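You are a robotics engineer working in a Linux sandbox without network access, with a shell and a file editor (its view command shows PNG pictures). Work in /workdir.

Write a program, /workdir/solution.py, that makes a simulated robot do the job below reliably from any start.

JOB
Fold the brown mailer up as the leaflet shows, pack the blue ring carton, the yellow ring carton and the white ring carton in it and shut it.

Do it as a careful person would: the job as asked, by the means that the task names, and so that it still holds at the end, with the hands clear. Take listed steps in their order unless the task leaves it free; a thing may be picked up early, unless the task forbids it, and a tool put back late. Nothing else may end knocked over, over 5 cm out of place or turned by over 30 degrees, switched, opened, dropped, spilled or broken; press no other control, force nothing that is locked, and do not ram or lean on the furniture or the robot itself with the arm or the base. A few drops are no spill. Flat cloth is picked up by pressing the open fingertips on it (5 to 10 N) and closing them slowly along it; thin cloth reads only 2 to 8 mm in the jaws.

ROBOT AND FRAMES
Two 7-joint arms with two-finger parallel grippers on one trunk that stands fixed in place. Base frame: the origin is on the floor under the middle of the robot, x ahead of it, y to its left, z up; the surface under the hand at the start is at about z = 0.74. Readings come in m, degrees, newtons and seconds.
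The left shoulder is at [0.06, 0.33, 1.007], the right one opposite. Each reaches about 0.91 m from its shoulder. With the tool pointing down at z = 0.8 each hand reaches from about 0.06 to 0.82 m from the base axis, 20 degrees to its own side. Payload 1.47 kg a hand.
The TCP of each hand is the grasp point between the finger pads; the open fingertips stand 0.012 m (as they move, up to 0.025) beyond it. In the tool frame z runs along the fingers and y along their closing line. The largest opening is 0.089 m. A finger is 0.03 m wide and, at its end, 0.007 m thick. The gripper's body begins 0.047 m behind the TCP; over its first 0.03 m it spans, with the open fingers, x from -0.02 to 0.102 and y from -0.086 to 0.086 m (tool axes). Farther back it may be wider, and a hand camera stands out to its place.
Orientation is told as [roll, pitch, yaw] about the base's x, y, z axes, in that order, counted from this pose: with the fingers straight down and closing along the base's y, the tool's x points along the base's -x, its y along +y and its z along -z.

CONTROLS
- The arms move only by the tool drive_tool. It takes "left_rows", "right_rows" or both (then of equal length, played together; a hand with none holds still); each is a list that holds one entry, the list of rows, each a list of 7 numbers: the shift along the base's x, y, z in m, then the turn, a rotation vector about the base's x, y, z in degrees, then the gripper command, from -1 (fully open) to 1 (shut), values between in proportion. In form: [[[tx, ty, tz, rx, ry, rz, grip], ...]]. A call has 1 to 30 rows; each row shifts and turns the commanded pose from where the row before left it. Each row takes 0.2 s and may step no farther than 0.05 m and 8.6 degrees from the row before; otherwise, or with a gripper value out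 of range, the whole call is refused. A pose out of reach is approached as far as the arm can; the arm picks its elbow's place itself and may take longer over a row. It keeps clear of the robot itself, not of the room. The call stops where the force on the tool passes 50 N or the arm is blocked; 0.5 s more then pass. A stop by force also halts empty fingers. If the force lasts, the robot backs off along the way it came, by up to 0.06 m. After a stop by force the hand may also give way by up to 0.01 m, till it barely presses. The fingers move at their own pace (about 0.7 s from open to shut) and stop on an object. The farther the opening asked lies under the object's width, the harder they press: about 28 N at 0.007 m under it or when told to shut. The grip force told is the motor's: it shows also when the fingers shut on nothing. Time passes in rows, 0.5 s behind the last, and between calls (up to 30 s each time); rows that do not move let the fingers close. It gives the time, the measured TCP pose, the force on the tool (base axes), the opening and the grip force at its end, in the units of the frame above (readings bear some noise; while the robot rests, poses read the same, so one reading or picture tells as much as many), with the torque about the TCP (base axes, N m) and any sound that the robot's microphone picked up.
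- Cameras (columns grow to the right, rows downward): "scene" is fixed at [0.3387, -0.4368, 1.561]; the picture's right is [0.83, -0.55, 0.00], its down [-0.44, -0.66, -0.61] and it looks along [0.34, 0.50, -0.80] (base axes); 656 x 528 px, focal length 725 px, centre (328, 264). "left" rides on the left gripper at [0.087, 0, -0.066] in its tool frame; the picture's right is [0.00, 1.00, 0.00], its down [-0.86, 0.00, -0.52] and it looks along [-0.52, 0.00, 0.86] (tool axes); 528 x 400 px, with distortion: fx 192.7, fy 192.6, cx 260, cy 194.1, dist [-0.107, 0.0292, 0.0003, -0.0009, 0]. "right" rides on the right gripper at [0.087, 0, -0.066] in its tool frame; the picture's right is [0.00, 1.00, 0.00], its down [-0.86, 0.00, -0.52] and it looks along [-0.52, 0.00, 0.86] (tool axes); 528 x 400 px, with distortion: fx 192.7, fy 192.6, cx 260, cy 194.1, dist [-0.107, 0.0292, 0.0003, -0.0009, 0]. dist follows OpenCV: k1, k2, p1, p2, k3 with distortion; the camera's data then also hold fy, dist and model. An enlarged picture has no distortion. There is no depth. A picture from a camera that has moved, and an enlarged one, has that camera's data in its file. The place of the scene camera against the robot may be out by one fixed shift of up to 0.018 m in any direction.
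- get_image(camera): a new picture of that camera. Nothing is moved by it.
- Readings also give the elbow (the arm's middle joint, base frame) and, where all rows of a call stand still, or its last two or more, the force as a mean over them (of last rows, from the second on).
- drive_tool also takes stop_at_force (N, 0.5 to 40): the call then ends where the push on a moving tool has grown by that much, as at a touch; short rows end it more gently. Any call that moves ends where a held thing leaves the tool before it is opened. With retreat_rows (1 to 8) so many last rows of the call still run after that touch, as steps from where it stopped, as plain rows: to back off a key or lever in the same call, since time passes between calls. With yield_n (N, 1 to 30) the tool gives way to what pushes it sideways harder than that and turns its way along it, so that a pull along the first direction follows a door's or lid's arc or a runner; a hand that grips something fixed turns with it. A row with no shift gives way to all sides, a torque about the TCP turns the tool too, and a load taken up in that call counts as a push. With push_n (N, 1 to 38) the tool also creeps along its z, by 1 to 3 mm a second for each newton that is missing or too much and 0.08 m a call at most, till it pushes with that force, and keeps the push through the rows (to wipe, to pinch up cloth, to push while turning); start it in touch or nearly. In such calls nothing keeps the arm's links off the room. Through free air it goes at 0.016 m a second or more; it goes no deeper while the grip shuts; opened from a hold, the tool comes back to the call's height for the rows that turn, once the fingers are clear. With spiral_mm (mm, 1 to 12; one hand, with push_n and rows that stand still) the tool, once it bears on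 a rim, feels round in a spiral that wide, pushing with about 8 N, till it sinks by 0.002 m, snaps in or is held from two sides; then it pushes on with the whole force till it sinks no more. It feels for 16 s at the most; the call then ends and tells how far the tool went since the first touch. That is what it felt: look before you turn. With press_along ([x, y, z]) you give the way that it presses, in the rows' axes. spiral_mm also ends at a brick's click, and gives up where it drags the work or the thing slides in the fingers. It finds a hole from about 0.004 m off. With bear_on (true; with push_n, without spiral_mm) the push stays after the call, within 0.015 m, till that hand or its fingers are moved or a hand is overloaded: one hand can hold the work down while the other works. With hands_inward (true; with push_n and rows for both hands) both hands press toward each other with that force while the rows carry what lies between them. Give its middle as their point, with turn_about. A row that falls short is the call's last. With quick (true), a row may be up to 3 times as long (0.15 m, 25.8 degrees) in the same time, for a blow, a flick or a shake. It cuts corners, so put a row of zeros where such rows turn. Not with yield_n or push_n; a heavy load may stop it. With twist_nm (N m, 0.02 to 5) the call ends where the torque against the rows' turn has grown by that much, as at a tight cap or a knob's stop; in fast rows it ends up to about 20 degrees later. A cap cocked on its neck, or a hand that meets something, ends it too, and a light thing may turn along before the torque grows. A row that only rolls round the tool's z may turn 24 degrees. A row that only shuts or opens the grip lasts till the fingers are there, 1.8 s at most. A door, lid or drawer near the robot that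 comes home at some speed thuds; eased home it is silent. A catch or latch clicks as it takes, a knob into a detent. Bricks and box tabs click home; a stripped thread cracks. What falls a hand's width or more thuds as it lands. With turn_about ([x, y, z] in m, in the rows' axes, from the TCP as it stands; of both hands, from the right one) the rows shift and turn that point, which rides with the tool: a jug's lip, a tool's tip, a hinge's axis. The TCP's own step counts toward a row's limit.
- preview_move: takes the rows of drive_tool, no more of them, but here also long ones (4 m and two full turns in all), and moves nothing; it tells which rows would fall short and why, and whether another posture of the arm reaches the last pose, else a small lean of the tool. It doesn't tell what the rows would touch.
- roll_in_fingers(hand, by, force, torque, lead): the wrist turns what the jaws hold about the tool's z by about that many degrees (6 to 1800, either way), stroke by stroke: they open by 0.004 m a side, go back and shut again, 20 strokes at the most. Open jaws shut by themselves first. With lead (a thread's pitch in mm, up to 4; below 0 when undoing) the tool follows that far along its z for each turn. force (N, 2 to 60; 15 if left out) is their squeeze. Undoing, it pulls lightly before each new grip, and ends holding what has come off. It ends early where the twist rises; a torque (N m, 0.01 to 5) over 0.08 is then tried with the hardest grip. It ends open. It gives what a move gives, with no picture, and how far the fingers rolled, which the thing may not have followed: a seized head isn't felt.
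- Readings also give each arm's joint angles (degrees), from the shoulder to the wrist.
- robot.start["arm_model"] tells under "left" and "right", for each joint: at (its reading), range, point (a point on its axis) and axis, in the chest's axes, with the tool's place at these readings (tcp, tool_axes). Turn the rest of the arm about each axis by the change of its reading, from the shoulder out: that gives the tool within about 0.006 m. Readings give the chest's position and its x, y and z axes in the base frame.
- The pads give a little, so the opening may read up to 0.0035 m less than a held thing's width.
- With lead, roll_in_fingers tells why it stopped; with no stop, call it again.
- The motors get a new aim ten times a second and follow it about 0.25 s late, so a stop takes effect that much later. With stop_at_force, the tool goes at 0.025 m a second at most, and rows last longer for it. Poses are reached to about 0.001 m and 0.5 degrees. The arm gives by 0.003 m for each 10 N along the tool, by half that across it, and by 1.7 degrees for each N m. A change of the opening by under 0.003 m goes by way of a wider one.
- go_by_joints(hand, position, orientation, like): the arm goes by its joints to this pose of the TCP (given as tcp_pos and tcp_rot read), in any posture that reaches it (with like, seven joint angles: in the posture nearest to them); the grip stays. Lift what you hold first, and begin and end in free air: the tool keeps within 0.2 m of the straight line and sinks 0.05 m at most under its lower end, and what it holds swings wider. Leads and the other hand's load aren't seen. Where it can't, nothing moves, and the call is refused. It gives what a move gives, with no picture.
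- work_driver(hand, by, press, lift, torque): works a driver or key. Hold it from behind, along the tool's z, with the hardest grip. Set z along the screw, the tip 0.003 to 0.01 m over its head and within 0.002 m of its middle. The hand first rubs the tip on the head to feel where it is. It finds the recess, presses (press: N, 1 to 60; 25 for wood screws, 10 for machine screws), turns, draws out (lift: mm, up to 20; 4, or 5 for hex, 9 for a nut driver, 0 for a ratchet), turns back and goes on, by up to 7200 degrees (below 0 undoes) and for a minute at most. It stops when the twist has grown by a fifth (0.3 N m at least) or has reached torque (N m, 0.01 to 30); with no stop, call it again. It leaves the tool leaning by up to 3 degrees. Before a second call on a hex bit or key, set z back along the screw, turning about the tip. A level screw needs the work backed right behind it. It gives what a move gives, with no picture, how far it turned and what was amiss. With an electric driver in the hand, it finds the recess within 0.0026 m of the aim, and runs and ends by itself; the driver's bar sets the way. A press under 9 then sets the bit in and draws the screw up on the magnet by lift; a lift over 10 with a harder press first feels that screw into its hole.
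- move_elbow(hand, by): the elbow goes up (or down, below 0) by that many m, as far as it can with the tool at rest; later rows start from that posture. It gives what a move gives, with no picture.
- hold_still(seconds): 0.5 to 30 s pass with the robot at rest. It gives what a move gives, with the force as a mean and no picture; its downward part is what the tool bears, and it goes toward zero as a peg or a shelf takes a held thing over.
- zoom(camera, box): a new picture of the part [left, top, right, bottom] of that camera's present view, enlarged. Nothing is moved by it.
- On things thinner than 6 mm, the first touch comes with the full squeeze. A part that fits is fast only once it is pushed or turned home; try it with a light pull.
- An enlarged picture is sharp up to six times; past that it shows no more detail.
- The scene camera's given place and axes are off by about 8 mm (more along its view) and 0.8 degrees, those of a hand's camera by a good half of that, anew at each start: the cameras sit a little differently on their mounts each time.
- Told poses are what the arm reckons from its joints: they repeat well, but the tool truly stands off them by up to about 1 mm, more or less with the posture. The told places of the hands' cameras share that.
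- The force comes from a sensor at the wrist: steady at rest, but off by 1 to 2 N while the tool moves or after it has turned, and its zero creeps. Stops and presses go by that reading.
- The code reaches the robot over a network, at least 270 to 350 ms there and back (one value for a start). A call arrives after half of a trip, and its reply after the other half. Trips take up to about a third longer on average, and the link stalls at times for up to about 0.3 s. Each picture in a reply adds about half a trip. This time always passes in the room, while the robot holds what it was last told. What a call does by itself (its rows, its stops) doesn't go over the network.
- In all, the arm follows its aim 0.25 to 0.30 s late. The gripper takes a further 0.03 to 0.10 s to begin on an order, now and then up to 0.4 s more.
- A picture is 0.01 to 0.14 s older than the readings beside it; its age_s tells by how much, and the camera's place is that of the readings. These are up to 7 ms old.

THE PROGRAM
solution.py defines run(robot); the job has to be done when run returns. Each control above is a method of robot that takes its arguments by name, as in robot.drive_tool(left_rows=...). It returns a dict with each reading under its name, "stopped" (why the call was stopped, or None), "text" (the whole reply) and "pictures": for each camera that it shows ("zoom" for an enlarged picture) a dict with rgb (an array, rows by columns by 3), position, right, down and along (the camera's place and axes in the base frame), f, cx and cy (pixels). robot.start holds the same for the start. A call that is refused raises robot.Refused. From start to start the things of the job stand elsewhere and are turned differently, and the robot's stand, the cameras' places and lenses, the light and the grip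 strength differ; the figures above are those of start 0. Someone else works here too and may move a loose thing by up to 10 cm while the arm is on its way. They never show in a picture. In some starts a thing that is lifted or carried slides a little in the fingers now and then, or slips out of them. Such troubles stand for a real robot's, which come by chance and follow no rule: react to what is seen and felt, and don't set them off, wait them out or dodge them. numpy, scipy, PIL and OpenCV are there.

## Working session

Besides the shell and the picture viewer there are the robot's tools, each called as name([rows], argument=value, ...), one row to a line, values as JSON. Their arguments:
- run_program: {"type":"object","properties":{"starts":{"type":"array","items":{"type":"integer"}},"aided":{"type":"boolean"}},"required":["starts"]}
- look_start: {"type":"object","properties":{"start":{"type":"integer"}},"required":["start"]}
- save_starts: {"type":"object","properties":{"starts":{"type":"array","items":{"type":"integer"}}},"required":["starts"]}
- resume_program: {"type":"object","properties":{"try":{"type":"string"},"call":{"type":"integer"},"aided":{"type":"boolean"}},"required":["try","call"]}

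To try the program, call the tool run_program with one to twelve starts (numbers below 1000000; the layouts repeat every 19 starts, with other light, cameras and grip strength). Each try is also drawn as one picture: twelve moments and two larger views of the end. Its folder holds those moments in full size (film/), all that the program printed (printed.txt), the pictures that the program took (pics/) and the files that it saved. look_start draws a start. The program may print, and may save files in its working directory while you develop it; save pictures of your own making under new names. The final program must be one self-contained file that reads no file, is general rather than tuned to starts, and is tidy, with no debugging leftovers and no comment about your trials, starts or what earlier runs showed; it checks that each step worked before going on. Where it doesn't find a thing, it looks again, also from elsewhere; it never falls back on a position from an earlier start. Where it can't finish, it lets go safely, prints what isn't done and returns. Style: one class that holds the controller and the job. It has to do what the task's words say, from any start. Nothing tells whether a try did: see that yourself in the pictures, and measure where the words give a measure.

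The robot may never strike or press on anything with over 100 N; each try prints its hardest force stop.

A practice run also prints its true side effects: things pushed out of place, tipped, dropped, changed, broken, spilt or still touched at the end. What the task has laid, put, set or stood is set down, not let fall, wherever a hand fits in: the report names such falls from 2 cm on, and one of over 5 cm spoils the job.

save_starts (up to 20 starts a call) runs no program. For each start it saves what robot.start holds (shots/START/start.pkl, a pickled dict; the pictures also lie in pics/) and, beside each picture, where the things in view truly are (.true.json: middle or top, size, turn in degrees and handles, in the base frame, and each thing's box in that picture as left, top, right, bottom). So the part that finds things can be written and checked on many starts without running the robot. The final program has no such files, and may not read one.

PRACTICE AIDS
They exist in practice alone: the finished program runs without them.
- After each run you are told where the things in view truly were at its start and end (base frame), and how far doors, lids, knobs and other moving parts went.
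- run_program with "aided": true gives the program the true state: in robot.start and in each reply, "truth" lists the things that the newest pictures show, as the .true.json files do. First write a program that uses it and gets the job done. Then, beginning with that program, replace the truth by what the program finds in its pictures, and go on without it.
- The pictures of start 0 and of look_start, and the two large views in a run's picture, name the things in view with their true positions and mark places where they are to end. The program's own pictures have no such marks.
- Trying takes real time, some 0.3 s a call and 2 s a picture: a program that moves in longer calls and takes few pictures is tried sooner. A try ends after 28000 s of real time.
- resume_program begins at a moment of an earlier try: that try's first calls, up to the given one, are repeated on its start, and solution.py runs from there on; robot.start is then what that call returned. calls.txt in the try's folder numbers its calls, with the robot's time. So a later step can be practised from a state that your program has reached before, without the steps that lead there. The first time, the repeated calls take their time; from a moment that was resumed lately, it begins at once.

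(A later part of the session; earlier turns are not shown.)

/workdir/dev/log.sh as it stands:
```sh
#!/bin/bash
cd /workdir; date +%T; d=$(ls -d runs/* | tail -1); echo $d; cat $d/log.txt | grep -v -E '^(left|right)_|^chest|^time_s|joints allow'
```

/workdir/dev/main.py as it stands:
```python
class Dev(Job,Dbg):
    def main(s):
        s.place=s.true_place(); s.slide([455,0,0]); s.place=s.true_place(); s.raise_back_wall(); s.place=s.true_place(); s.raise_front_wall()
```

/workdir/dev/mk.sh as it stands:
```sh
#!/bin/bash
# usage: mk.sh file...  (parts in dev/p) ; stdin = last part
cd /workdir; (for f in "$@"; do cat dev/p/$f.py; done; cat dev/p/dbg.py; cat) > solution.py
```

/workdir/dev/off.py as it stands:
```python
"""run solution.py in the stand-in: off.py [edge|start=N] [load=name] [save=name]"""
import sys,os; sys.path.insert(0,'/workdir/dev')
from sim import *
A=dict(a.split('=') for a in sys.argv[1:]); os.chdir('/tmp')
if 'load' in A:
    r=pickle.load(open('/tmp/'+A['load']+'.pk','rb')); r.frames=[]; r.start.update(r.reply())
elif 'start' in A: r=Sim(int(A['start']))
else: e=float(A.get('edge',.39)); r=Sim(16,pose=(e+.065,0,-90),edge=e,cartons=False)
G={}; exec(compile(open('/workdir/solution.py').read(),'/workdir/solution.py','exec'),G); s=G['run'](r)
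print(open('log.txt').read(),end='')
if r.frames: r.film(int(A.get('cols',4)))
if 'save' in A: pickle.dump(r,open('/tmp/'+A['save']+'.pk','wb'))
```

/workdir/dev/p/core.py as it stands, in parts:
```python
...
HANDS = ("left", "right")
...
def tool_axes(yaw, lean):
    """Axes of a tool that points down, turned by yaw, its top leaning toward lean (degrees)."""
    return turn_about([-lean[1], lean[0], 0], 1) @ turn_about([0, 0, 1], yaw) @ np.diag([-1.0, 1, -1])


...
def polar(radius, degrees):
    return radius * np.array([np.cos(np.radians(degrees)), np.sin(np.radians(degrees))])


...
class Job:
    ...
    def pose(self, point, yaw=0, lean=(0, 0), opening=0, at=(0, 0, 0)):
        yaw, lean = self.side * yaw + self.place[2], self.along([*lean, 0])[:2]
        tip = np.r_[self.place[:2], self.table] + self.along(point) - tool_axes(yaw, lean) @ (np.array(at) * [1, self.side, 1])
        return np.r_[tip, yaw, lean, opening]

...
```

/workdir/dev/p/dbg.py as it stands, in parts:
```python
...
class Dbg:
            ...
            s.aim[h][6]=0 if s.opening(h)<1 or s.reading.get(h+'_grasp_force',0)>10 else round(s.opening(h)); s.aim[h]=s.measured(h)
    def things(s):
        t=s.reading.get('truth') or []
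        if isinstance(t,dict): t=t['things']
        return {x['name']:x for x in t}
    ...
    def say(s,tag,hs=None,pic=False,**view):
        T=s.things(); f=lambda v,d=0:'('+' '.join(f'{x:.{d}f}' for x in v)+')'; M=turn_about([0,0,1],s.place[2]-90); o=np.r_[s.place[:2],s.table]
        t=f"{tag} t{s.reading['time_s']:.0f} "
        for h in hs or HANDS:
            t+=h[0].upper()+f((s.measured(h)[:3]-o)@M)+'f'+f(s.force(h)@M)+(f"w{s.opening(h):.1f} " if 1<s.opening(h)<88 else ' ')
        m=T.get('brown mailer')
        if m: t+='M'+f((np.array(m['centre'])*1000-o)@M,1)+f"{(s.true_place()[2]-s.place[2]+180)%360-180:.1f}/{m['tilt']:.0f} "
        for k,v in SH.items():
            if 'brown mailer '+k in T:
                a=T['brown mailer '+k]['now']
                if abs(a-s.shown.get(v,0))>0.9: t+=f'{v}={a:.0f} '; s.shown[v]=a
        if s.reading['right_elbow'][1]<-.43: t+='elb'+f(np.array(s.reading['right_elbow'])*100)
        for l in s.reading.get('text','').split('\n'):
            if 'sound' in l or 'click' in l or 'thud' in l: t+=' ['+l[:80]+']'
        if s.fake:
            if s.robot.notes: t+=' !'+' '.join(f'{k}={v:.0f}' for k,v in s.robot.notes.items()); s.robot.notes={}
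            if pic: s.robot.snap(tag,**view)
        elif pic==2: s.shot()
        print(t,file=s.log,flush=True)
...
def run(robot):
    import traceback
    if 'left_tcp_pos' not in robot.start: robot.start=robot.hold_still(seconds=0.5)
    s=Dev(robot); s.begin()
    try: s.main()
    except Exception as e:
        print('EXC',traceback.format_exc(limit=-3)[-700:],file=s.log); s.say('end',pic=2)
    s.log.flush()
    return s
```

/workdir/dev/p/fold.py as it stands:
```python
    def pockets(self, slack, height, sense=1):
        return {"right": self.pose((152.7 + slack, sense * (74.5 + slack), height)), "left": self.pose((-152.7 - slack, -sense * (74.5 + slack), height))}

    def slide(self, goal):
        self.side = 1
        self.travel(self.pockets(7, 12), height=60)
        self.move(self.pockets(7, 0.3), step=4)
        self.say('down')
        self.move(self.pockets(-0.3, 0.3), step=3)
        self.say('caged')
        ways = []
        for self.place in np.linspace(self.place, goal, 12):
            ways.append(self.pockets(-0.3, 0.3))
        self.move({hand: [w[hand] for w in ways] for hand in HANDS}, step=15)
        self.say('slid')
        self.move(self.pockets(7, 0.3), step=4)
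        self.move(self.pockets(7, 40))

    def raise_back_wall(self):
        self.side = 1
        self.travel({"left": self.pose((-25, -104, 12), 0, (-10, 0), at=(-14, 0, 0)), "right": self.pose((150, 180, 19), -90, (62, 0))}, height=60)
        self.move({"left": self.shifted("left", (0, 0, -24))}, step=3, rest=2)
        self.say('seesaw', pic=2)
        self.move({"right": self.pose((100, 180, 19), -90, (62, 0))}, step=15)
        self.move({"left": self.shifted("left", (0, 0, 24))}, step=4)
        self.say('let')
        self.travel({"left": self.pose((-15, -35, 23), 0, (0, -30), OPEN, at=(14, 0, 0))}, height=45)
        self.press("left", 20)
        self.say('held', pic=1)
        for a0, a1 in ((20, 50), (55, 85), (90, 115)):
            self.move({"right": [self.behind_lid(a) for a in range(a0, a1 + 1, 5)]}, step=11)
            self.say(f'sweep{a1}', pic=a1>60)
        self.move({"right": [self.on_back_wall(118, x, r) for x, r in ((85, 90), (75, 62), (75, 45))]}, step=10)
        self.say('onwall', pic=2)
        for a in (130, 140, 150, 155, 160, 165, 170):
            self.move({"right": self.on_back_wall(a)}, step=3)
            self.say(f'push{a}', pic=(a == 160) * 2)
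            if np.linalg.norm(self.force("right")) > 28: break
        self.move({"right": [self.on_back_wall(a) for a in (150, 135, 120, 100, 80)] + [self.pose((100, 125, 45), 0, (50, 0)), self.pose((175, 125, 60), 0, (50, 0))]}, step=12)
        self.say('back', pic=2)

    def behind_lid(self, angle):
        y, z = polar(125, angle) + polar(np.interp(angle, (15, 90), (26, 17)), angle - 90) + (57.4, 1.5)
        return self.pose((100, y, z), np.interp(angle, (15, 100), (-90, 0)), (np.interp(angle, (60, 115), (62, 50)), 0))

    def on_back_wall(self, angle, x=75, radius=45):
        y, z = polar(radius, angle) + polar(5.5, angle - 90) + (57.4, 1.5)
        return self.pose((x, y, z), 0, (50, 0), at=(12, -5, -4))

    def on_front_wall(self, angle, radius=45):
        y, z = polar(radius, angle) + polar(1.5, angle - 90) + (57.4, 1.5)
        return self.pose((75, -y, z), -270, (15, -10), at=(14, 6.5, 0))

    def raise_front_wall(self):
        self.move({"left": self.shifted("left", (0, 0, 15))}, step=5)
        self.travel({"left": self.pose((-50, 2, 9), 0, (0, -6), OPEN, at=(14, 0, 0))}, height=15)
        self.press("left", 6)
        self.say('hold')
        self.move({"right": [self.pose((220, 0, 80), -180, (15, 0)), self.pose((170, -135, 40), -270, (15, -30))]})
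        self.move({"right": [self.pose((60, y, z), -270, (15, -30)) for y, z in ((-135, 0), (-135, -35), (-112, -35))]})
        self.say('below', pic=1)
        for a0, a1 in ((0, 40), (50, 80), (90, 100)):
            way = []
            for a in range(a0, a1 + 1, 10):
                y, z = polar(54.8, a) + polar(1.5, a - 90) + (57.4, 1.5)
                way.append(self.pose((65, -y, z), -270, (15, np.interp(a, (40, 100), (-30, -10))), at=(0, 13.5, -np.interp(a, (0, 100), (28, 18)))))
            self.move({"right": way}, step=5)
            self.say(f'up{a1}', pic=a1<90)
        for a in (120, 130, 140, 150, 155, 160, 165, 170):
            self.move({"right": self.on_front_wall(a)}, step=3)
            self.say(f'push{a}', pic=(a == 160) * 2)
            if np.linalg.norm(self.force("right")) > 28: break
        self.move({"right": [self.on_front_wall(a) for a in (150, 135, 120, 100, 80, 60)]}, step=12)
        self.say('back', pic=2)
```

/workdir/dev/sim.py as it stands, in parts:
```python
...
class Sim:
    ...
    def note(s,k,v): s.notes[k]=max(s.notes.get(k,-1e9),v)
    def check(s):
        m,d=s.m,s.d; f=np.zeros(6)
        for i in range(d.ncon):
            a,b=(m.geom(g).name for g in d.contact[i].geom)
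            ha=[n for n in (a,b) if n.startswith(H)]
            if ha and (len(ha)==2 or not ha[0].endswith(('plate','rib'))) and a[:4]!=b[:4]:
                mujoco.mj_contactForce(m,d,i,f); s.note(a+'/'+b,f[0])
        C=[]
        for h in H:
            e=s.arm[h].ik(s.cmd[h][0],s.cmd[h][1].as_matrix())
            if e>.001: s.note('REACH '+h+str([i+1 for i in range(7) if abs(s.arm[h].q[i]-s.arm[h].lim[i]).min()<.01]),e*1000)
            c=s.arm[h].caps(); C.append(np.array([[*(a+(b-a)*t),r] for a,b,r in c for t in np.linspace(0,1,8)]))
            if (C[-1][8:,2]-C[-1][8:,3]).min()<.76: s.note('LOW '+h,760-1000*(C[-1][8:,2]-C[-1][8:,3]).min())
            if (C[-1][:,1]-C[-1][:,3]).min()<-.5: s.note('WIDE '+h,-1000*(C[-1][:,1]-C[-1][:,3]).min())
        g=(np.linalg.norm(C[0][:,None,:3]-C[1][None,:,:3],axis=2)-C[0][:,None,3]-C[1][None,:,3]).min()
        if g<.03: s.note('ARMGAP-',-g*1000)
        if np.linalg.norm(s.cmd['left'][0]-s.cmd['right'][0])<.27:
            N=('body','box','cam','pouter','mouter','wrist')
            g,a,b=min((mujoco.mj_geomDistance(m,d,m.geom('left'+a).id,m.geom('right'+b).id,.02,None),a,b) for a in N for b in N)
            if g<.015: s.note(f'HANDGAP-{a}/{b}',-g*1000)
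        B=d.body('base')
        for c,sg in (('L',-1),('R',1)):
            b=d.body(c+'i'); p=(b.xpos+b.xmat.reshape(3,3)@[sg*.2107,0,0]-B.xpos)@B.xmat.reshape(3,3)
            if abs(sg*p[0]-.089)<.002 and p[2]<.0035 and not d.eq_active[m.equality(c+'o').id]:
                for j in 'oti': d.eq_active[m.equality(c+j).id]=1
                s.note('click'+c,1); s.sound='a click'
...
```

View /workdir/runs/015_start16/film.png

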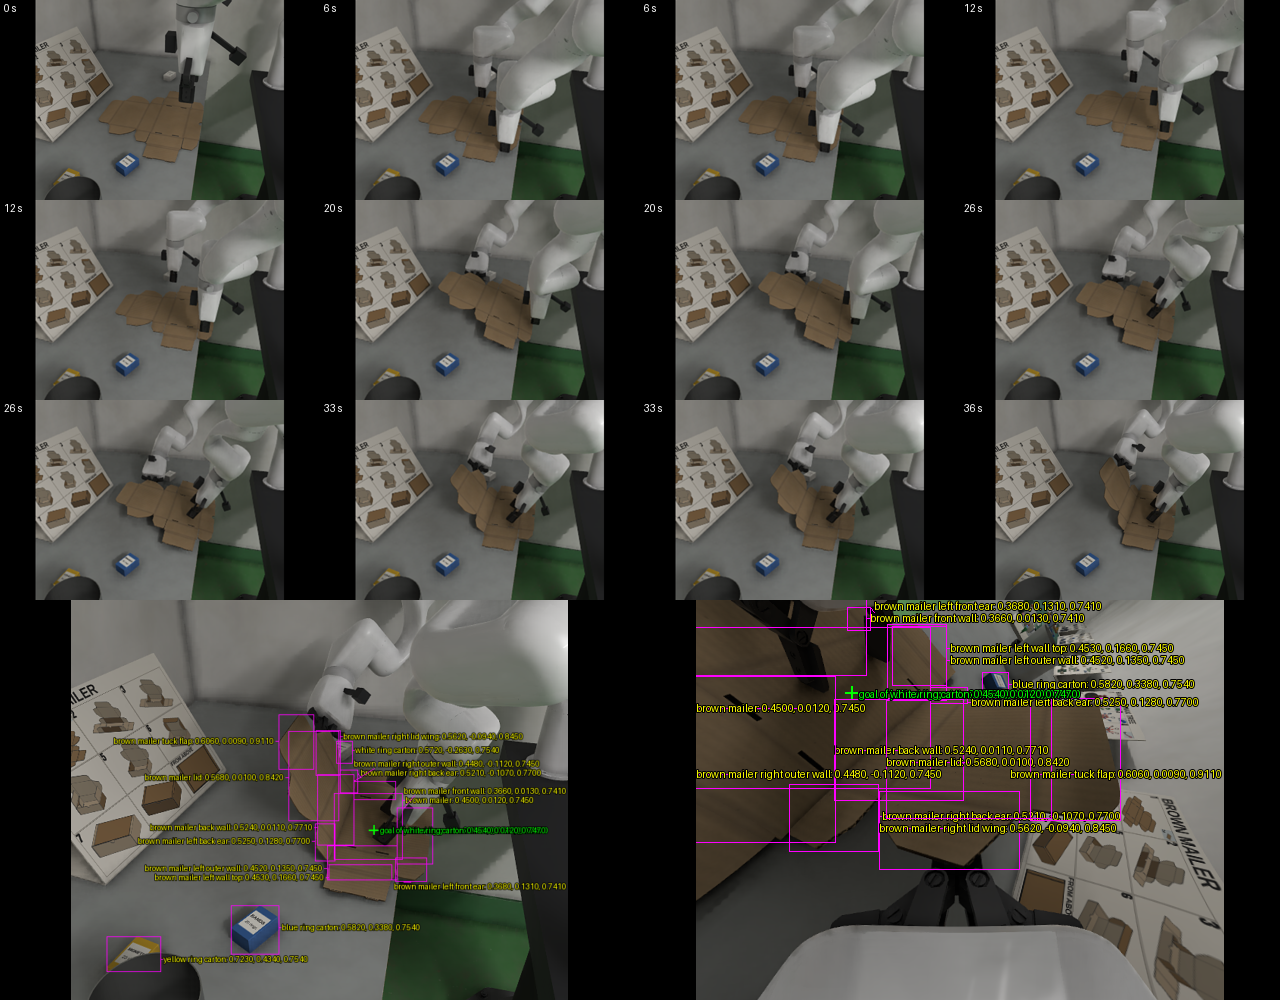

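```bash
cd /workdir && for d in 007 008 009 012; do echo == $d; cut -c1-170 runs/${d}_start16/log.txt | head -42; done; head -5 runs/015_start16/calls.txt | cut -c1-300
```

```text
== 007
above t3 L(-36.7 9.9 13.7)f(-1.7 2.0 0.6)w0 R(240.9 0.1 8.7)f(0.0 -0.1 0.1)w0 M(0 0 1)-91/0 
pressL t6 L(-35.9 11.1 8.7)f(-3.6 -3.1 20.1)w0 R(240.8 -0.3 9.2)f(0.1 -0.1 0.1)w0 M(-0 1 1)-91/0 
[239.4   0.    9.7] [ 2.383e+02 -1.000e-01  1.000e+01] [237.4  -0.4  10.4] [2.363e+02 1.000e-01 9.300e+00] [235.2  -0.8   9.9] [233.9  -0.6  10.1] [234.   -0.5  10.1] [23
zero t26 L(-35.8 11.5 8.7)f(-2.8 -1.9 19.0)w0 R(232.2 -0.5 -0.0)f(2.2 -4.1 10.8)w0 M(1 2 1)-91/0 
zero t28 L(-35.8 11.6 8.7)f(-2.7 -1.9 19.0)w0 R(232.2 -0.5 -0.0)f(2.2 -4.2 10.9)w0 M(1 2 1)-91/0 
up14 t29 L(-35.8 11.6 8.7)f(-2.8 -2.0 19.3)w0 R(232.4 -0.7 9.5)f(0.1 0.0 0.1)w0 M(1 2 1)-91/0 
touchR t32 L(-35.9 11.7 8.7)f(-2.8 -2.1 19.6)w0 R(221.9 0.5 0.1)f(0.0 -0.2 0.0)w0 M(1 2 1)-91/0  STOP:stopped in row 5 (right hand): the force on the to
edge t34 L(-35.9 11.7 8.7)f(-2.9 -2.4 19.5)w0 R(218.8 0.0 0.3)f(-0.0 0.1 0.0)w0 M(1 2 1)-91/0  STOP:stopped in row 5 (right hand): the force on the to
lift t38 L(-35.9 11.8 8.7)f(-2.8 -1.9 19.7)w0 R(211.0 0.1 32.8)f(0.0 -0.3 0.1)w0 M(1 2 1)-91/0 
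zero t41 L(-35.9 11.8 8.7)f(-3.2 -2.1 19.5)w0 R(211.6 -0.0 32.3)f(-0.1 -0.1 0.0)w0 M(1 2 1)-91/0 
off t42 L(-35.9 11.8 8.7)f(-2.7 -2.1 19.8)w0 R(226.8 0.1 31.7)f(0.0 0.0 0.0)w0 M(1 2 1)-91/0 
== 008
above t3 L(-36.7 9.9 13.7)f(-1.7 2.0 0.6)w0 R(240.9 0.1 8.7)f(0.0 -0.1 0.1)w0 M(0 0 1)-91/0 
pressL t6 L(-35.9 11.2 8.6)f(-4.7 -5.3 25.6)w0 R(240.5 -0.4 9.5)f(0.1 -0.2 0.0)w0 M(-0 1 1)-91/0 
back0 z 0.3
x213 t11 R(219.5 0.6 0.4)f(-0.3 -0.2 0.4)w0 M(-0 1 1)-91/0 
x211 t12 R(217.4 0.4 0.5)f(0.2 -0.2 -0.1)w0 M(1 1 1)-91/0 
x209 t14 R(217.2 0.6 0.6)f(2.2 -1.0 0.0)w0 M(1 1 1)-91/0 
x207 t15 R(216.9 0.7 0.3)f(4.6 -0.8 0.5)w0 M(1 2 1)-91/0 
z1 t17 R(216.8 0.7 0.7)f(5.0 -0.6 0.0)w0 M(-0 2 1)-91/0 
z2 t18 R(216.6 0.5 1.5)f(4.9 -0.5 -0.1)w0 M(-0 2 1)-91/0 
z4 t20 R(216.6 0.7 3.9)f(4.7 -0.3 0.1)w0 M(-0 2 1)-91/0 Ro=1 Rt=1 Ri=1
z8 t22 R(216.3 0.8 7.4)f(4.9 -0.3 0.2)w0 M(-0 2 1)-91/0 Ro=2 Rt=2 Ri=2
z14 t24 R(215.4 0.7 14.0)f(4.6 -0.3 0.2)w0 M(-0 2 1)-91/0 Ro=3 Rt=4 Ri=4
z20 t26 R(214.4 0.8 20.1)f(3.9 -0.7 0.0)w0 M(-0 2 1)-91/0 Ro=5 Rt=6 Ri=5
off t27 R(231.7 0.9 20.6)f(-0.2 -0.0 0.1)w0 M(-0 2 1)-91/0 Ri=0
back8 z 1.6
x213 t33 R(219.2 0.2 1.4)f(0.1 0.2 -0.2)w0 M(-0 2 1)-91/0 Ri=0
x211 t34 R(217.3 0.9 1.1)f(0.1 0.0 0.0)w0 M(-0 2 1)-91/0 
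x209 t36 R(215.5 1.0 1.9)f(1.4 -1.5 3.2)w0 M(-0 2 1)-91/0 
x207 t37 R(214.0 0.7 2.2)f(1.8 -0.3 3.2)w0 M(-0 2 1)-91/0 
z1 t38 R(213.3 0.6 2.3)f(0.9 0.5 2.2)w0 M(-0 2 1)-91/0 
z2 t40 R(213.1 -0.1 2.7)f(-0.1 -0.0 0.4)w0 M(-0 2 1)-91/0 
z4 t42 R(213.1 0.3 4.9)f(0.2 0.1 0.1)w0 M(-0 2 1)-91/0 
z8 t43 R(212.9 0.6 8.5)f(0.2 0.1 -0.2)w0 M(1 2 1)-91/0 
z14 t46 R(213.0 0.6 14.8)f(0.1 0.2 -0.5)w0 M(1 2 1)-91/0 
z20 t48 R(211.9 0.8 20.7)f(0.1 0.0 -0.1)w0 M(1 2 1)-91/0 
off t49 R(231.0 0.6 20.8)f(-0.1 -0.0 -0.1)w0 M(1 2 1)-91/0 
pad5 z 0.8
x213 t54 R(168.8 -0.4 4.8)f(0.2 0.1 0.3)w89 M(1 2 1)-91/0 
x211 t56 R(167.4 0.4 5.1)f(0.3 0.0 0.0)w89 M(1 2 1)-91/0 
x209 t57 R(166.3 0.4 4.7)f(2.5 1.0 0.0)w89 M(1 2 1)-91/0 
x207 t59 R(166.1 0.5 4.4)f(5.3 0.1 0.1)w89 M(1 2 1)-91/0 
z1 t60 R(166.1 0.6 4.9)f(5.4 -0.0 0.0)w89 M(1 2 1)-91/0 
z2 t62 R(166.1 0.6 5.6)f(5.3 -0.1 0.0)w89 M(1 2 1)-91/0 
z4 t63 R(165.8 0.4 7.8)f(5.4 -0.0 0.2)w89 M(-0 2 1)-91/0 Ro=1 Rt=1 Ri=1
z8 t65 R(165.5 0.5 11.9)f(5.0 0.3 0.4)w89 M(-0 2 1)-91/0 Ro=2 Rt=2 Ri=2
z14 t67 R(164.8 0.6 18.2)f(5.0 -0.3 0.1)w89 M(-0 3 1)-91/0 Ro=3 Rt=4 Ri=4
z20 t69 R(163.6 0.4 24.0)f(4.1 0.2 0.2)w89 M(-0 3 1)-91/0 Ro=5 Rt=5 Ri=4
off t71 R(181.7 0.4 24.4)f(0.4 0.0 -0.1)w89 M(-0 3 1)-91/0 Rt=0 Ri=1
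pad12 z 1.3
x213 t76 R(169.3 0.1 10.7)f(0.2 0.1 0.4)w89 M(-0 3 1)-91/0 Rt=0 Ri=1
x211 t78 R(167.5 0.4 10.8)f(0.8 0.0 1.9)w89 M(-0 3 1)-91/0 Rt=0 Ri=1
x209 t79 R(166.7 0.4 10.5)f(2.8 -0.1 0.6)w89 M(-0 3 1)-91/0 Rt=0 Ri=1
== 009
above t4 L(-46.9 35.2 13.4)f(-1.7 1.7 0.6)w0 R(61.3 -138.8 10.4)f(0.1 0.0 -0.1)w0 M(0 0 1)-91/0 
pressL t6 L(-46.0 36.0 8.7)f(-4.4 -4.1 20.1)w0 R(61.3 -139.2 10.5)f(0.2 -0.1 -0.1)w0 M(0 0 1)-91/0 
in t12 R(60.4 -127.3 0.2)f(0.4 -4.4 1.8)w0 M(-0 1 1)-91/0 
a50 t16 R(60.6 -107.6 39.9)f(0.0 -0.2 0.0)w0 M(1 2 1)-90/0 F=1
off t18 R(59.6 -133.8 29.7)f(0.3 0.2 -0.1)w0 M(1 2 1)-90/0 F=1
off t20 R(60.2 -133.1 0.8)f(0.0 -0.2 0.3)w0 M(1 2 1)-90/0 F=1
a65 t22 R(60.2 -95.8 25.0)f(0.0 0.0 -0.1)w0 M(2 5 1)-89/0 F=1
off t25 R(60.3 -127.3 9.3)f(0.1 0.0 -0.1)w0 M(2 5 1)-89/0 F=1
a90 t30 R(60.1 -74.5 31.3)f(-0.0 0.1 0.1)w0 M(2 5 1)-89/0 F=1
back90 t32 R(60.1 -74.5 31.3)f(0.0 0.0 0.3)w0 M(2 5 1)-89/0 F=1
off t36 R(60.2 -127.8 9.3)f(-0.1 -0.0 0.2)w0 M(2 5 1)-89/0 F=1
wait t44 R(60.1 -127.7 9.4)f(0.1 0.0 -0.1)w0 M(2 5 1)-89/0 F=1
a90 t49 R(60.0 -75.0 31.2)f(0.1 0.0 0.1)w0 M(2 5 1)-89/0 F=1
back90 t51 R(60.0 -75.0 31.2)f(0.1 0.1 0.2)w0 M(2 5 1)-89/0 F=1
off t55 R(59.4 -127.4 9.9)f(-0.0 0.1 0.2)w0 M(2 5 1)-89/0 F=1
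wait t64 R(59.5 -127.3 9.9)f(0.1 0.1 0.0)w0 M(2 6 1)-89/0 F=1
a110 t69 R(59.9 -64.2 29.7)f(-0.1 0.2 0.1)w0 M(2 6 1)-89/0 F=1
back90 t71 R(60.2 -74.2 31.3)f(0.1 0.1 0.1)w0 M(2 6 1)-89/0 F=1
off t75 R(59.5 -127.3 9.6)f(0.2 0.0 0.2)w0 M(2 6 1)-89/0 F=1
wait t84 R(59.6 -127.3 9.6)f(-0.1 0.1 0.1)w0 M(2 6 1)-89/0 F=1
a130 t90 R(60.2 -55.6 24.6)f(0.0 0.0 0.1)w0 M(2 6 1)-89/0 F=1
back90 t92 R(59.9 -74.4 31.3)f(-0.1 0.2 0.4)w0 M(2 6 1)-89/0 F=1
off t96 R(59.5 -127.6 9.6)f(0.1 -0.1 0.1)w0 M(2 6 1)-89/0 F=1
wait t105 R(59.4 -127.5 9.6)f(0.0 -0.1 0.0)w0 M(2 6 1)-89/0 F=1
a150 t111 R(60.3 -47.9 17.3)f(0.1 0.2 0.2)w0 M(2 6 1)-89/0 F=1
back90 t114 R(60.4 -75.1 30.9)f(0.1 -0.1 0.1)w0 M(2 6 1)-89/0 F=1
off t118 R(59.6 -127.7 9.9)f(-0.1 0.1 0.2)w0 M(2 6 1)-89/0 F=1
wait t127 R(59.6 -127.6 9.9)f(-0.1 -0.0 0.1)w0 M(2 6 1)-89/0 F=1
== 012
above t3 L(36.9 29.4 32.1)f(1.5 -0.2 1.4)w89 R(160.2 -139.4 100.0)f(0.2 0.1 0.0)w0 M(0 0 2)-91/0 
pressL t5 L(36.2 30.0 29.4)f(-0.8 0.2 5.8)w90 M(1 0 1)-91/0 
drag t7 L(36.0 -5.7 27.0)f(1.0 1.2 3.3)w89 M(7 -18 1)-90/0 
above t11 L(-3.0 -14.2 10.5)f(-1.4 2.4 0.8)w0 R(40.4 -149.4 20.8)f(0.3 0.4 1.0)w0 M(0 0 1)-90/0 
pressL t14 L(-2.2 -13.6 9.8)f(-6.8 -5.6 30.6)w0 R(40.1 -150.1 20.8)f(-0.2 0.2 1.0)w0 M(1 1 1)-90/0 
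zero t15 R(38.4 -140.4 -14.0)f(-0.2 0.1 1.2)w0 M(1 1 1)-90/0 
in t17 R(38.9 -119.7 -15.7)f(-0.1 0.2 1.2)w0 M(1 2 1)-90/0 F=1 STOP:row 7 (left hand): the force on the tool passed its limit at 50 N (the readings are from after the sto
a5 t20 R(40.3 -115.3 -3.2)f(0.9 -2.7 -1.1)w0 M(1 5 3)-89/2 F=8 B=2
a10 t21 R(40.0 -114.4 -0.2)f(1.6 -2.8 -1.8)w0 M(0 6 3)-89/2 F=10 B=2
a15 t23 R(40.1 -113.8 4.0)f(0.7 -2.4 -2.1)w0 M(1 6 4)-89/2 F=12 B=2
a20 t24 R(40.1 -112.9 7.0)f(1.7 -3.2 -2.1)w0 M(1 6 4)-89/3 F=14 B=3
a30 t26 R(40.4 -110.4 13.6)f(1.9 -3.3 -2.8)w0 M(1 7 5)-88/3 F=19 B=3
a40 t27 R(40.0 -106.5 19.9)f(1.7 -3.6 -2.1)w0 M(0 8 5)-88/3 F=27 B=3
a50 t29 R(40.2 -101.3 25.0)f(2.0 -4.0 -1.2)w0 M(0 9 4)-88/3 F=35 B=2
a60 t31 R(40.0 -94.4 29.9)f(1.9 -3.5 -1.2)w0 M(-1 11 4)-87/2 F=44 B=2
off t34 R(39.8 -133.8 -2.5)f(-0.2 0.5 1.2)w0 M(-1 9 1)-87/0 F=19
a90 t39 R(40.8 -72.8 32.7)f(1.6 -2.5 -1.4)w0 M(-6 26 3)-81/1 F=48 B=1
off t42 R(39.0 -128.8 3.1)f(-0.1 0.5 1.2)w0 M(-6 27 1)-81/0 F=22
wait t48 R(39.0 -128.7 3.2)f(0.0 0.5 1.1)w0 M(-6 27 1)-81/0 F=22
a90 t53 R(39.0 -70.9 34.5)f(-0.1 0.5 1.0)w0 M(-6 27 1)-81/0 F=22
off t56 R(39.0 -128.1 2.6)f(0.1 0.5 1.1)w0 M(-6 27 1)-81/0 F=22
wait t62 R(38.9 -128.0 2.6)f(-0.3 0.4 1.2)w0 M(-6 27 1)-81/0 F=22
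a110 t67 R(39.5 -57.4 31.7)f(0.1 0.3 1.2)w0 M(-6 27 1)-81/0 F=22
back90 t69 R(39.0 -70.9 33.9)f(0.0 0.5 1.1)w0 M(-6 27 1)-81/0 F=22
off t72 R(38.9 -127.2 2.9)f(-0.3 0.4 1.2)w0 M(-6 27 1)-81/0 F=22
wait t78 R(38.8 -127.1 2.9)f(-0.2 0.5 1.3)w0 M(-6 27 1)-81/0 F=22
pressL t83 L(-1.8 31.2 9.7)f(-6.9 -5.5 29.7)w0 R(20.1 -159.7 3.1)f(-0.1 0.5 0.9)w0 M(0 1 1)-81/0 F=22
a130 t90 R(38.4 -45.2 28.2)f(-0.2 -2.2 4.6)w0 M(2 4 1)-80/0 F=125
back90 t92 R(39.2 -71.5 34.5)f(0.9 -0.7 1.1)w0 M(2 4 1)-80/0 F=84
off t95 R(38.9 -128.3 3.4)f(-0.1 0.8 1.1)w0 M(2 4 1)-80/0 F=66
wait t101 R(38.8 -128.2 3.5)f(-0.1 0.7 1.1)w0 M(2 4 1)-80/0 F=66
a150 t107 R(37.9 -37.4 19.7)f(0.9 -5.8 10.4)w0 M(2 5 1)-80/0 F=142 Lfe=-14 Rfe=-14
back90 t110 R(39.8 -71.6 34.3)f(0.1 0.1 1.1)w0 M(2 5 1)-80/0 F=84 Lfe=-1 Rfe=-1
off t113 R(39.4 -129.0 2.7)f(-0.0 1.0 1.1)w0 M(2 5 1)-80/0 F=76 Lfe=-1 Rfe=-1
wait t119 R(39.6 -129.0 2.6)f(-0.1 0.8 1.2)w0 M(2 5 1)-80/0 F=76 Lfe=-1 Rfe=-1
1 3.1 s drive_tool
2 4.6 s drive_tool
3 6.3 s drive_tool
4 9.5 s drive_tool
5 11.0 s drive_tool
```

```bash
cd /workdir && python - <<'E'
s=open('dev/p/fold.py').read()
s=s.replace("pockets(7, 0.3)","pockets(7, -1.5)").replace("pockets(-0.3, 0.3)","pockets(0.7, -1.5)").replace("for hand in HANDS}, step=15)","for hand in HANDS}, step=10)")
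s=s.replace("""np.interp(angle, (15, 100), (-90, 0)), (np.interp(angle, (60, 115), (62, 50)), 0))""","""-90, (62, 0))""")
s=s.replace("(26, 17)","(26, 15)")
s=s.replace("""        y, z = polar(radius, angle) + polar(5.5, angle - 90) + (57.4, 1.5)
        return self.pose((x, y, z), 0, (50, 0), at=(12, -5, -4))""","""        y, z = polar(radius, angle) + polar(1.5, angle - 90) + (57.4, 1.5)
        return self.pose((x, y, z), -90, (20, 0), at=(-14, -6.5, 0))""")
s=s.replace("[self.on_back_wall(118, x, r) for x, r in ((85, 90), (75, 62), (75, 45))]","[self.on_back_wall(122)]")
s=s.replace("[self.on_back_wall(a) for a in (150, 135, 120, 100, 80)] + [self.pose((100, 125, 45), 0, (50, 0)), self.pose((175, 125, 60), 0, (50, 0))]","[self.on_back_wall(a) for a in (150, 135, 120)] + [self.pose((115, 75, 120), -90, (45, 0)), self.pose((115, 115, 120), -90, (45, 0)), self.pose((200, 115, 120), -90, (30, 0))]")
s=s.replace("self.pose((220, 0, 80), -180, (15, 0)), self.pose((170, -135, 40), -270, (15, -30))","self.pose((200, -50, 100), -90, (10, 0)), self.pose((170, -135, 80), -180, (0, 0)), self.pose((120, -135, 40), -270, (0, -20))")
s=s.replace("(15, -30)","(10, -20)").replace("(15, np.interp(a, (40, 100), (-30, -10)))","(10, np.interp(a, (40, 100), (-20, -10)))").replace("(15, -10), at=(14, 6.5, 0)","(10, -10), at=(14, -6.5, 0)").replace("at=(0, 13.5,","at=(0, -13.5,").replace("polar(54.8, a)","polar(51, a)").replace("((-135, 0), (-135, -35), (-112, -35))","((-140, 0), (-135, -31))")
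open('dev/p/fold.py','w').write(s)
s=open('dev/sim.py').read()
s=s.replace(".min()<-.5: s.note('WIDE",".min()<-.45: s.note('WIDE")
open('dev/sim.py','w').write(s)
s=open('dev/p/dbg.py').read()
s=s.replace("        if s.reading['right_elbow'][1]<-.43: t+='elb'+f(np.array(s.reading['right_elbow'])*100)\n","")
s=s.replace("    def things(s):","""        if not s.fake:
            real=s.robot; rec=open('rec.txt','w')
            class W:
                def __getattr__(w,n): return getattr(real,n)
                def drive_tool(w,**k):
                    r=real.drive_tool(**k); print(repr([[list(map(float,r[h+x])) for x in ('_tcp_pos','_tcp_rot','_joint angles')] for h in HANDS]),file=rec,flush=True); s.n+=1; return r
            s.robot=W()
        s.n=0
    def things(s):""")
open('dev/p/dbg.py','w').write(s)
E
python - <<'E'
exec(open('/workdir/dev/p/core.py').read())
for y in (0,-90,-180,-270): print(y,np.round(tool_axes(y,(0,0))[:,:2].T))
E
dev/mk.sh core fold < dev/main.py; python dev/off.py start=16 | cut -c1-190
```

```text
0 [[-1.  0.  0.]
 [ 0.  1.  0.]]
-90 [[-0.  1.  0.]
 [ 1.  0.  0.]]
-180 [[ 1.  0.  0.]
 [ 0. -1.  0.]]
-270 [[ 0. -1.  0.]
 [-1. -0.  0.]]
down t5 L(-160 -82 0)f(0 -0 4) R(160 81 0)f(0 -0 4) M(-0.0 -0.0 1.5)0.0/0 
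caged t7 L(-154 -76 0)f(-1 -2 4) R(154 76 0)f(1 2 4) M(-0.0 -0.0 1.5)0.0/0 
slid t10 L(-155 -75 0)f(-2 1 4) R(152 76 0)f(-2 1 4) M(-2.0 1.7 1.5)-0.1/0 
seesaw t20 L(-25 -118 -11)f(-0 -0 1) R(150 180 19)f(0 -0 0) M(0.0 -4.5 22.4)-0.0/18 F=-4 B=-2 
let t24 L(-25 -118 12)f(0 0 0) R(100 180 19)f(0 0 -0) M(0.0 -2.4 15.4)-0.3/10 F=0 B=1 Lfe=1 Rw=2 
held t31 L(-15 -22 9)f(1 2 22) R(100 180 19)f(1 1 -1) M(-0.0 -0.8 1.6)-0.0/0 B=17 lid=7 Lfe=0 Rw=8 
sweep50 t34 L(-15 -22 9)f(1 2 22) R(101 154 84)f(1 1 -1) M(-0.1 -0.8 1.6)-0.0/0 B=45 lid=8 
sweep85 t38 L(-15 -22 9)f(1 2 22) R(100 85 125)f(0 1 0) M(-0.1 -0.9 1.5)-0.0/0 B=79 Rw=3 
sweep115 t40 L(-15 -22 9)f(1 2 21) R(100 19 121)f(0 1 0) M(-0.1 -0.9 1.5)-0.0/0 B=108 Rw=5 
EXC Traceback (most recent call last):
  File "/workdir/solution.py", line 260, in main
    s.place=s.true_place(); s.slide([455,0,0]); s.place=s.true_place(); s.raise_back_wall(); s.place=s.true_place(); s.raise_front_wall()
                                                                        ~~~~~~~~~~~~~~~~~^^
  File "/workdir/solution.py", line 161, in raise_back_wall
    self.move({"right": [self.on_back_wall(122)]}, step=10)
    ~~~~~~~~~^^^^^^^^^^^^^^^^^^^^^^^^^^^^^^^^^^^^^^^^^^^^^^
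  File "/workdir/solution.py", line 85, in move
    raise Trouble(stopped)
Trouble: stopped in row 7 (right hand): the force on the tool passed its limit at 50 N

end t42 L(-18 -22 9)f(-3 2 22) R(91 27 89)f(1 2 5) M(-8.2 0.6 1.6)-0.0/0 B=122 lid=-16 Rw=9  !Rw/rightmouter=39 Rw/rightmlink=61
```

```bash
cd /workdir && python - <<'E'
s=open('dev/p/fold.py').read()
s=s.replace("""return self.pose((100, y, z), -90, (62, 0))""","""return self.pose((100, y, z), np.interp(angle, (60, 120), (-90, -180)), (np.interp(angle, (60, 120), (62, 50)), 0))""")
s=s.replace("""        y, z = polar(radius, angle) + polar(1.5, angle - 90) + (57.4, 1.5)
        return self.pose((x, y, z), -90, (20, 0), at=(-14, -6.5, 0))""","""        y, z = polar(radius, angle) + polar(5.5, angle - 90) + (57.4, 1.5)
        return self.pose((x, y, z), -180, (40, 0), at=(-12, 5, -4))""")
s=s.replace("[self.on_back_wall(122)]","[self.on_back_wall(120, x, r) for x, r in ((85, 95), (75, 62), (75, 45))]").replace("(90, 115))","(90, 120))")
s=s.replace("[self.on_back_wall(a) for a in (150, 135, 120)] + [self.pose((115, 75, 120), -90, (45, 0)), self.pose((115, 115, 120), -90, (45, 0)), self.pose((200, 115, 120), -90, (30, 0))]","[self.on_back_wall(a) for a in (150, 135, 120)] + [self.pose(p, -180, (45, 0)) for p in ((80, 70, 45), (100, 140, 45), (190, 140, 60))]")
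s=s.replace("self.pose((200, -50, 100), -90, (10, 0)), ","self.pose((210, 100, 80), -180, (10, 0)), self.pose((210, -100, 80), -180, (10, 0)), ")
open('dev/p/fold.py','w').write(s)
s=open('dev/p/dbg.py').read()
s=s.replace("print('EXC',traceback.format_exc(limit=-3)[-700:],file=s.log)","print('EXC',[(f.name,f.lineno) for f in traceback.extract_tb(e.__traceback__)[1:]],repr(e)[:300],file=s.log)")
open('dev/p/dbg.py','w').write(s)
E
dev/mk.sh core fold < dev/main.py; python dev/off.py start=16 | cut -c1-190 | tail -n +8
```

```text
sweep85 t38 L(-15 -22 9)f(1 2 22) R(100 85 125)f(0 1 0) M(-0.1 -0.9 1.5)-0.0/0 B=80 Rw=4 
sweep120 t42 L(-15 -22 9)f(1 2 21) R(100 9 117)f(0 1 0) M(-0.1 -0.9 1.5)-0.1/0 B=114 
onwall t45 L(-15 -22 9)f(1 2 21) R(69 53 45)f(0 2 3) M(-0.0 -1.0 1.5)-0.1/0 B=116 lid=0 Rw=0 
push130 t46 L(-15 -22 9)f(1 1 21) R(69 48 42)f(0 6 6) M(-0.0 -1.1 1.5)-0.1/0 B=123 lid=-3 Lbe=-2 Rbe=-2  !leftbox/tuck=0
push140 t48 L(-15 -23 9)f(1 1 21) R(69 46 40)f(1 11 13) M(0.0 -1.2 1.5)-0.2/0 B=127 lid=-8 Lbe=-6 Rbe=-6  !leftbox/tuck=0 leftbox/lid=1
push150 t49 L(-15 -23 9)f(1 1 21) R(69 43 38)f(1 16 22) M(-0.0 -2.0 1.5)-0.4/0 B=130 lid=-13 Lbe=-10 Rbe=-8  !leftbox/lid=1 Rbe/rightpouter=1
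push155 t50 L(-15 -23 9)f(1 1 22) R(69 42 37)f(2 18 27) M(-0.0 -2.1 1.6)-0.4/0 B=131 lid=-15 Lbe=-12  !Rbe/rightpouter=1 leftbox/lid=1
back t55 L(-15 -23 9)f(1 1 21) R(190 140 60)f(0 -0 0) M(-0.0 -2.2 1.5)-0.5/0 B=67 lid=-3 Lbe=-0 Rbe=-0  !Rbe/rightpouter=1 leftbox/lid=1 Rw/rightbody=1
hold t63 L(-51 16 4)f(1 2 22) R(189 144 60)f(0 0 0) M(-0.0 -0.0 1.6)0.0/0 
below t70 L(-51 16 4)f(0 1 21) R(60 -135 -31)f(0 0 -0) M(-0.0 -0.0 1.6)0.0/0 
up40 t74 L(-51 16 4)f(0 1 21) R(60 -104 6)f(-1 -3 -1) M(0.0 0.1 1.6)0.1/0 F=40 
up80 t77 L(-51 16 4)f(0 1 22) R(61 -78 29)f(-1 -3 -1) M(0.0 0.2 1.6)0.1/0 F=77 
up100 t78 L(-51 16 4)f(0 1 22) R(61 -63 32)f(-1 -4 -0) M(0.0 1.0 1.6)0.4/0 F=99 
push120 t81 L(-51 16 4)f(0 2 22) R(61 -45 43)f(0 -3 2) M(0.0 2.1 1.6)0.8/0 F=113 
push130 t82 L(-51 16 4)f(0 2 21) R(61 -38 40)f(-0 -3 4) M(0.0 2.1 1.6)0.8/0 F=123 
push140 t84 L(-51 16 4)f(0 2 21) R(61 -35 38)f(-0 -7 11) M(0.0 2.1 1.4)0.8/0 F=127 Lfe=-6 Rfe=-6 
push150 t85 L(-51 16 4)f(0 2 21) R(61 -33 36)f(-0 -11 21) M(0.0 2.2 1.5)0.9/0 F=131 Lfe=-12 Rfe=-12 
push155 t86 L(-51 16 4)f(0 2 21) R(61 -32 34)f(-0 -12 25) M(-0.0 3.3 1.5)1.1/0 F=133 Lfe=-15 Rfe=-15 
push160 t88 L(-51 16 4)f(0 2 22) R(61 -24 23)f(-0 -2 8) M(-0.1 4.8 1.5)1.4/0 F=150 Lfe=-90 Rfe=-90 
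push165 t89 L(-51 16 4)f(0 2 22) R(61 -23 22)f(-0 -3 14) M(-0.1 4.8 1.5)1.4/0 F=152 
push170 t90 L(-51 16 4)f(0 2 21) R(61 -23 21)f(-0 -4 20) M(-0.1 4.8 1.5)1.4/0 F=154 
back t93 L(-51 16 4)f(0 1 22) R(61 -88 41)f(0 -0 -0) M(-0.1 4.8 1.6)1.4/0 F=83 Lfe=-46 Rfe=-46 
```

run_program(starts=[16], aided=true)

```text
start 16: the program ran to its end; ended at 99 s after 48 calls; force stops 0; side effects: mailer is still touched; mailer left side is still touched; picture: runs/016_start16/film.png
truly, at the start (base frame, m): brown mailer middle [0.498, 0.074, 0.741], turned -91.0 degrees; blue ring carton middle [0.582, 0.338, 0.754], turned 153.0 degrees; brown mailer inside top [0.502, 0.074, 0.743], turned -91.0 degrees; yellow ring carton middle [0.723, 0.434, 0.754], turned 169.0 degrees; white ring carton middle [0.572, -0.263, 0.754], turned 160.0 degrees; brown mailer left inner wall middle [0.5, 0.259, 0.741], turned to 0.0 degrees (shut 90.0, open 0.0); brown mailer right inner wall middle [0.495, -0.111, 0.741], turned to 0.0 degrees (shut 90.0, open 0.0); brown mailer left wall top middle [0.5, 0.228, 0.741], turned to 0.0 degrees (shut 90.0, open 0.0); brown mailer right wall top middle [0.496, -0.08, 0.741], turned to 0.0 degrees (shut 90.0, open 0.0); brown mailer left front ear middle [0.416, 0.193, 0.741], turned to -0.0 degrees (shut 90.0, open 0.0); brown mailer right front ear middle [0.412, -0.042, 0.741], turned to -0.0 degrees (shut 90.0, open 0.0); brown mailer right outer wall middle [0.496, -0.049, 0.741], turned to -0.0 degrees (shut 90.0, open 0.0); brown mailer left outer wall middle [0.499, 0.198, 0.741], turned to -0.0 degrees (shut 90.0, open 0.0); brown mailer right back ear middle [0.58, -0.045, 0.741], turned to 0.0 degrees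 (shut 90.0, open 0.0); brown mailer left back ear middle [0.583, 0.191, 0.741], turned to 0.0 degrees (shut 90.0, open 0.0); steel flask middle [0.615, 0.555, 0.807], turned -90.0 degrees
truly, at the end (base frame, m): brown mailer middle [0.453, 0.003, 0.741], turned -89.0 degrees; blue ring carton middle [0.582, 0.338, 0.754], turned 153.0 degrees; brown mailer inside top [0.457, 0.003, 0.743], turned -89.0 degrees; yellow ring carton middle [0.723, 0.434, 0.754], turned 169.0 degrees; white ring carton middle [0.572, -0.263, 0.754], turned 160.0 degrees; brown mailer right front ear middle [0.384, -0.112, 0.768], turned to -34.7 degrees (shut 90.0, open 0.0); brown mailer back wall middle [0.516, 0.004, 0.769], turned to 79.8 degrees (shut 90.0, open 0.0); brown mailer left outer wall middle [0.45, 0.126, 0.741], turned to 0.0 degrees (shut 90.0, open 0.0); brown mailer front wall middle [0.396, 0.001, 0.769], turned to 89.9 degrees (shut 90.0, open 0.0); brown mailer left back ear middle [0.517, 0.122, 0.767], turned to -9.8 degrees (shut 90.0, open 0.0); brown mailer left wall top middle [0.449, 0.157, 0.742], turned to -0.0 degrees (shut 90.0, open 0.0); brown mailer left front ear middle [0.379, 0.114, 0.768], turned to -34.7 degrees (shut 90.0, open 0.0); brown mailer lid middle [0.542, 0.005, 0.847], turned to -12.3 degrees (shut 90.0, open 0.0); brown mailer right outer wall middle [0.457, -0.121, 0.742], turned to 0.0 degrees (shut 90.0, open 0.0); brown mailer left lid wing middle [0.54, 0.11, 0.849], turned to 0.0 degrees (shut 90.0, open 0.0); brown mailer left inner wall middle [0.449, 0.187, 0.742], turned to -0.0 degrees (shut 90.0, open 0.0)
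truly, parts that move: brown mailer left inner wall turns from 90 (shut) to 0 (open) degrees: 0 at the start, 0 to 0 on the way, -0 at the end; brown mailer right inner wall turns from 90 (shut) to 0 (open) degrees: 0 at the start, 0 to 0 on the way, 0 at the end; brown mailer left wall top turns from 90 (shut) to 0 (open) degrees: 0 at the start, 0 to 0 on the way, -0 at the end; brown mailer right wall top turns from 90 (shut) to 0 (open) degrees: 0 at the start, 0 to 0 on the way, 0 at the end; brown mailer left front ear turns from 90 (shut) to 0 (open) degrees: -0 at the start, -72.8 to 1.7 on the way, -34.7 at the end; brown mailer right front ear turns from 90 (shut) to 0 (open) degrees: -0 at the start, -72.8 to 0.1 on the way, -34.7 at the end; brown mailer right outer wall turns from 90 (shut) to 0 (open) degrees: -0 at the start, -0 to 0.1 on the way, 0 at the end; brown mailer left outer wall turns from 90 (shut) to 0 (open) degrees: -0 at the start, -0 to 0.4 on the way, 0 at the end
```

```bash
/workdir/dev/log.sh
```

```text
04:31:12
runs/016_start16
down t5 L(-159 -82 -0)f(-2 -5 9) R(159 82 0)f(-1 -0 2) M(0.0 0.0 1.0)0.0/0 
caged t6 L(-155 -75 0)f(-4 -3 9) R(153 75 0)f(1 1 2) M(0.0 0.0 1.0)0.0/0 
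slid t10 L(-155 -75 0)f(-5 2 8) R(153 75 0)f(-1 1 3) M(-2.0 1.0 2.0)0.0/0 
seesaw t20 L(-25 -118 -11)f(0 -0 2) R(149 179 19)f(2 -1 -1) M(-1.0 -7.0 28.0)0.0/22 F=-3 
let t25 L(-25 -119 13)f(0 0 0) R(100 179 19)f(3 -1 -1) M(-1.0 -3.0 17.0)0.0/10 F=-1 Lfe=2 
held t31 L(-15 -23 10)f(-2 2 21) R(100 178 19)f(3 -1 -3) M(-1.0 -2.0 2.0)0.0/0 F=1 B=13 lid=7 Rw=15 
sweep50 t34 L(-15 -23 10)f(-2 2 21) R(100 153 85)f(3 0 -2) M(-1.0 -2.0 2.0)0.0/0 B=41 lid=9 Rw=19 
sweep85 t38 L(-15 -23 10)f(-1 2 21) R(100 83 126)f(3 -1 -2) M(-1.0 -2.0 1.0)0.0/0 B=78 lid=7 Rw=15 
sweep120 t41 L(-15 -23 10)f(-2 2 21) R(100 7 118)f(3 -2 -0) M(-1.0 -2.0 1.0)0.0/0 B=114 Rw=12 
onwall t44 L(-15 -23 10)f(-2 2 21) R(68 51 45)f(2 -1 2) M(-1.0 -2.0 1.0)1.0/0 B=118 lid=1 Rw=9 
push130 t46 L(-15 -23 10)f(-2 2 21) R(69 46 42)f(2 1 2) M(-1.0 -2.0 1.0)1.0/0 B=124 lid=-2 
push140 t48 L(-15 -23 10)f(-2 1 21) R(69 42 40)f(2 4 5) M(-1.0 -3.0 1.0)0.0/0 B=128 lid=-9 
push150 t49 L(-15 -23 10)f(-2 1 21) R(69 39 37)f(2 5 9) M(-1.0 -3.0 1.0)0.0/0 B=134 lid=-17 
push155 t51 L(-15 -24 10)f(-2 1 21) R(70 38 36)f(4 5 12) M(-1.0 -3.0 1.0)0.0/0 B=136 lid=-20 Rbe=-2 
push160 t52 L(-15 -24 10)f(-2 1 21) R(69 36 34)f(4 3 16) M(-1.0 -3.0 1.0)0.0/0 B=139 lid=-25 Rbe=-8 
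push165 t54 L(-15 -24 10)f(-2 1 20) R(69 34 32)f(5 3 19) M(-1.0 -3.0 1.0)0.0/0 B=142 lid=-31 Rbe=-16 
push170 t55 L(-15 -24 10)f(-2 1 21) R(69 33 30)f(6 1 22) M(-1.0 -3.0 1.0)0.0/0 B=146 lid=-35 Rbe=-24 
back t60 L(-15 -24 10)f(-2 1 21) R(190 138 61)f(2 -2 -1) M(-1.0 -3.0 1.0)0.0/0 B=80 lid=-12 Lbe=-10 Rbe=-10 
hold t68 L(-50 14 4)f(-3 -0 22) R(191 141 61)f(2 -2 -1) M(-1.0 -2.0 1.0)0.0/0 
below t76 L(-50 14 4)f(-2 0 21) R(60 -136 -30)f(1 -2 -0) M(-1.0 -2.0 1.0)0.0/0 
up40 t79 L(-50 15 4)f(-1 1 20) R(63 -105 5)f(2 -6 -3) M(0.0 0.0 1.0)1.0/0 F=37 
up80 t82 L(-50 15 4)f(-1 1 21) R(63 -79 29)f(1 -5 -3) M(0.0 0.0 1.0)1.0/0 F=75 
up100 t83 L(-50 16 4)f(-1 1 21) R(63 -64 31)f(2 -7 -2) M(0.0 0.0 1.0)1.0/0 F=97 
push120 t86 L(-50 16 4)f(-1 2 20) R(61 -46 43)f(1 -6 -2) M(0.0 0.0 1.0)1.0/0 F=114 
push130 t87 L(-50 16 4)f(-1 2 21) R(62 -38 39)f(1 -5 1) M(0.0 0.0 1.0)1.0/0 F=123 
push140 t88 L(-50 16 4)f(-1 2 20) R(61 -32 35)f(1 -5 2) M(0.0 0.0 1.0)1.0/0 F=134 Lfe=0 
push150 t90 L(-50 16 4)f(-1 2 20) R(61 -28 30)f(3 -8 8) M(0.0 0.0 1.0)1.0/0 F=140 Lfe=-11 Rfe=-11 
push155 t91 L(-50 16 4)f(-1 2 20) R(61 -26 28)f(3 -9 10) M(0.0 0.0 1.0)1.0/0 F=144 Lfe=-20 Rfe=-20 
push160 t92 L(-50 16 4)f(-1 2 20) R(61 -24 26)f(4 -11 14) M(0.0 0.0 1.0)1.0/0 F=148 Lfe=-30 Rfe=-30 
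push165 t94 L(-50 16 4)f(-1 2 20) R(61 -22 22)f(3 -8 12) M(0.0 0.0 1.0)1.0/0 F=154 Lfe=-54 Rfe=-54 
push170 t96 L(-50 16 4)f(-1 2 20) R(61 -20 18)f(3 -8 13) M(0.0 0.0 1.0)1.0/0 F=160 Lfe=-73 Rfe=-73 
back t98 L(-50 16 4)f(-1 2 20) R(62 -88 42)f(1 -2 -0) M(0.0 0.0 1.0)1.0/0 F=90 Lfe=-35 Rfe=-35 
```

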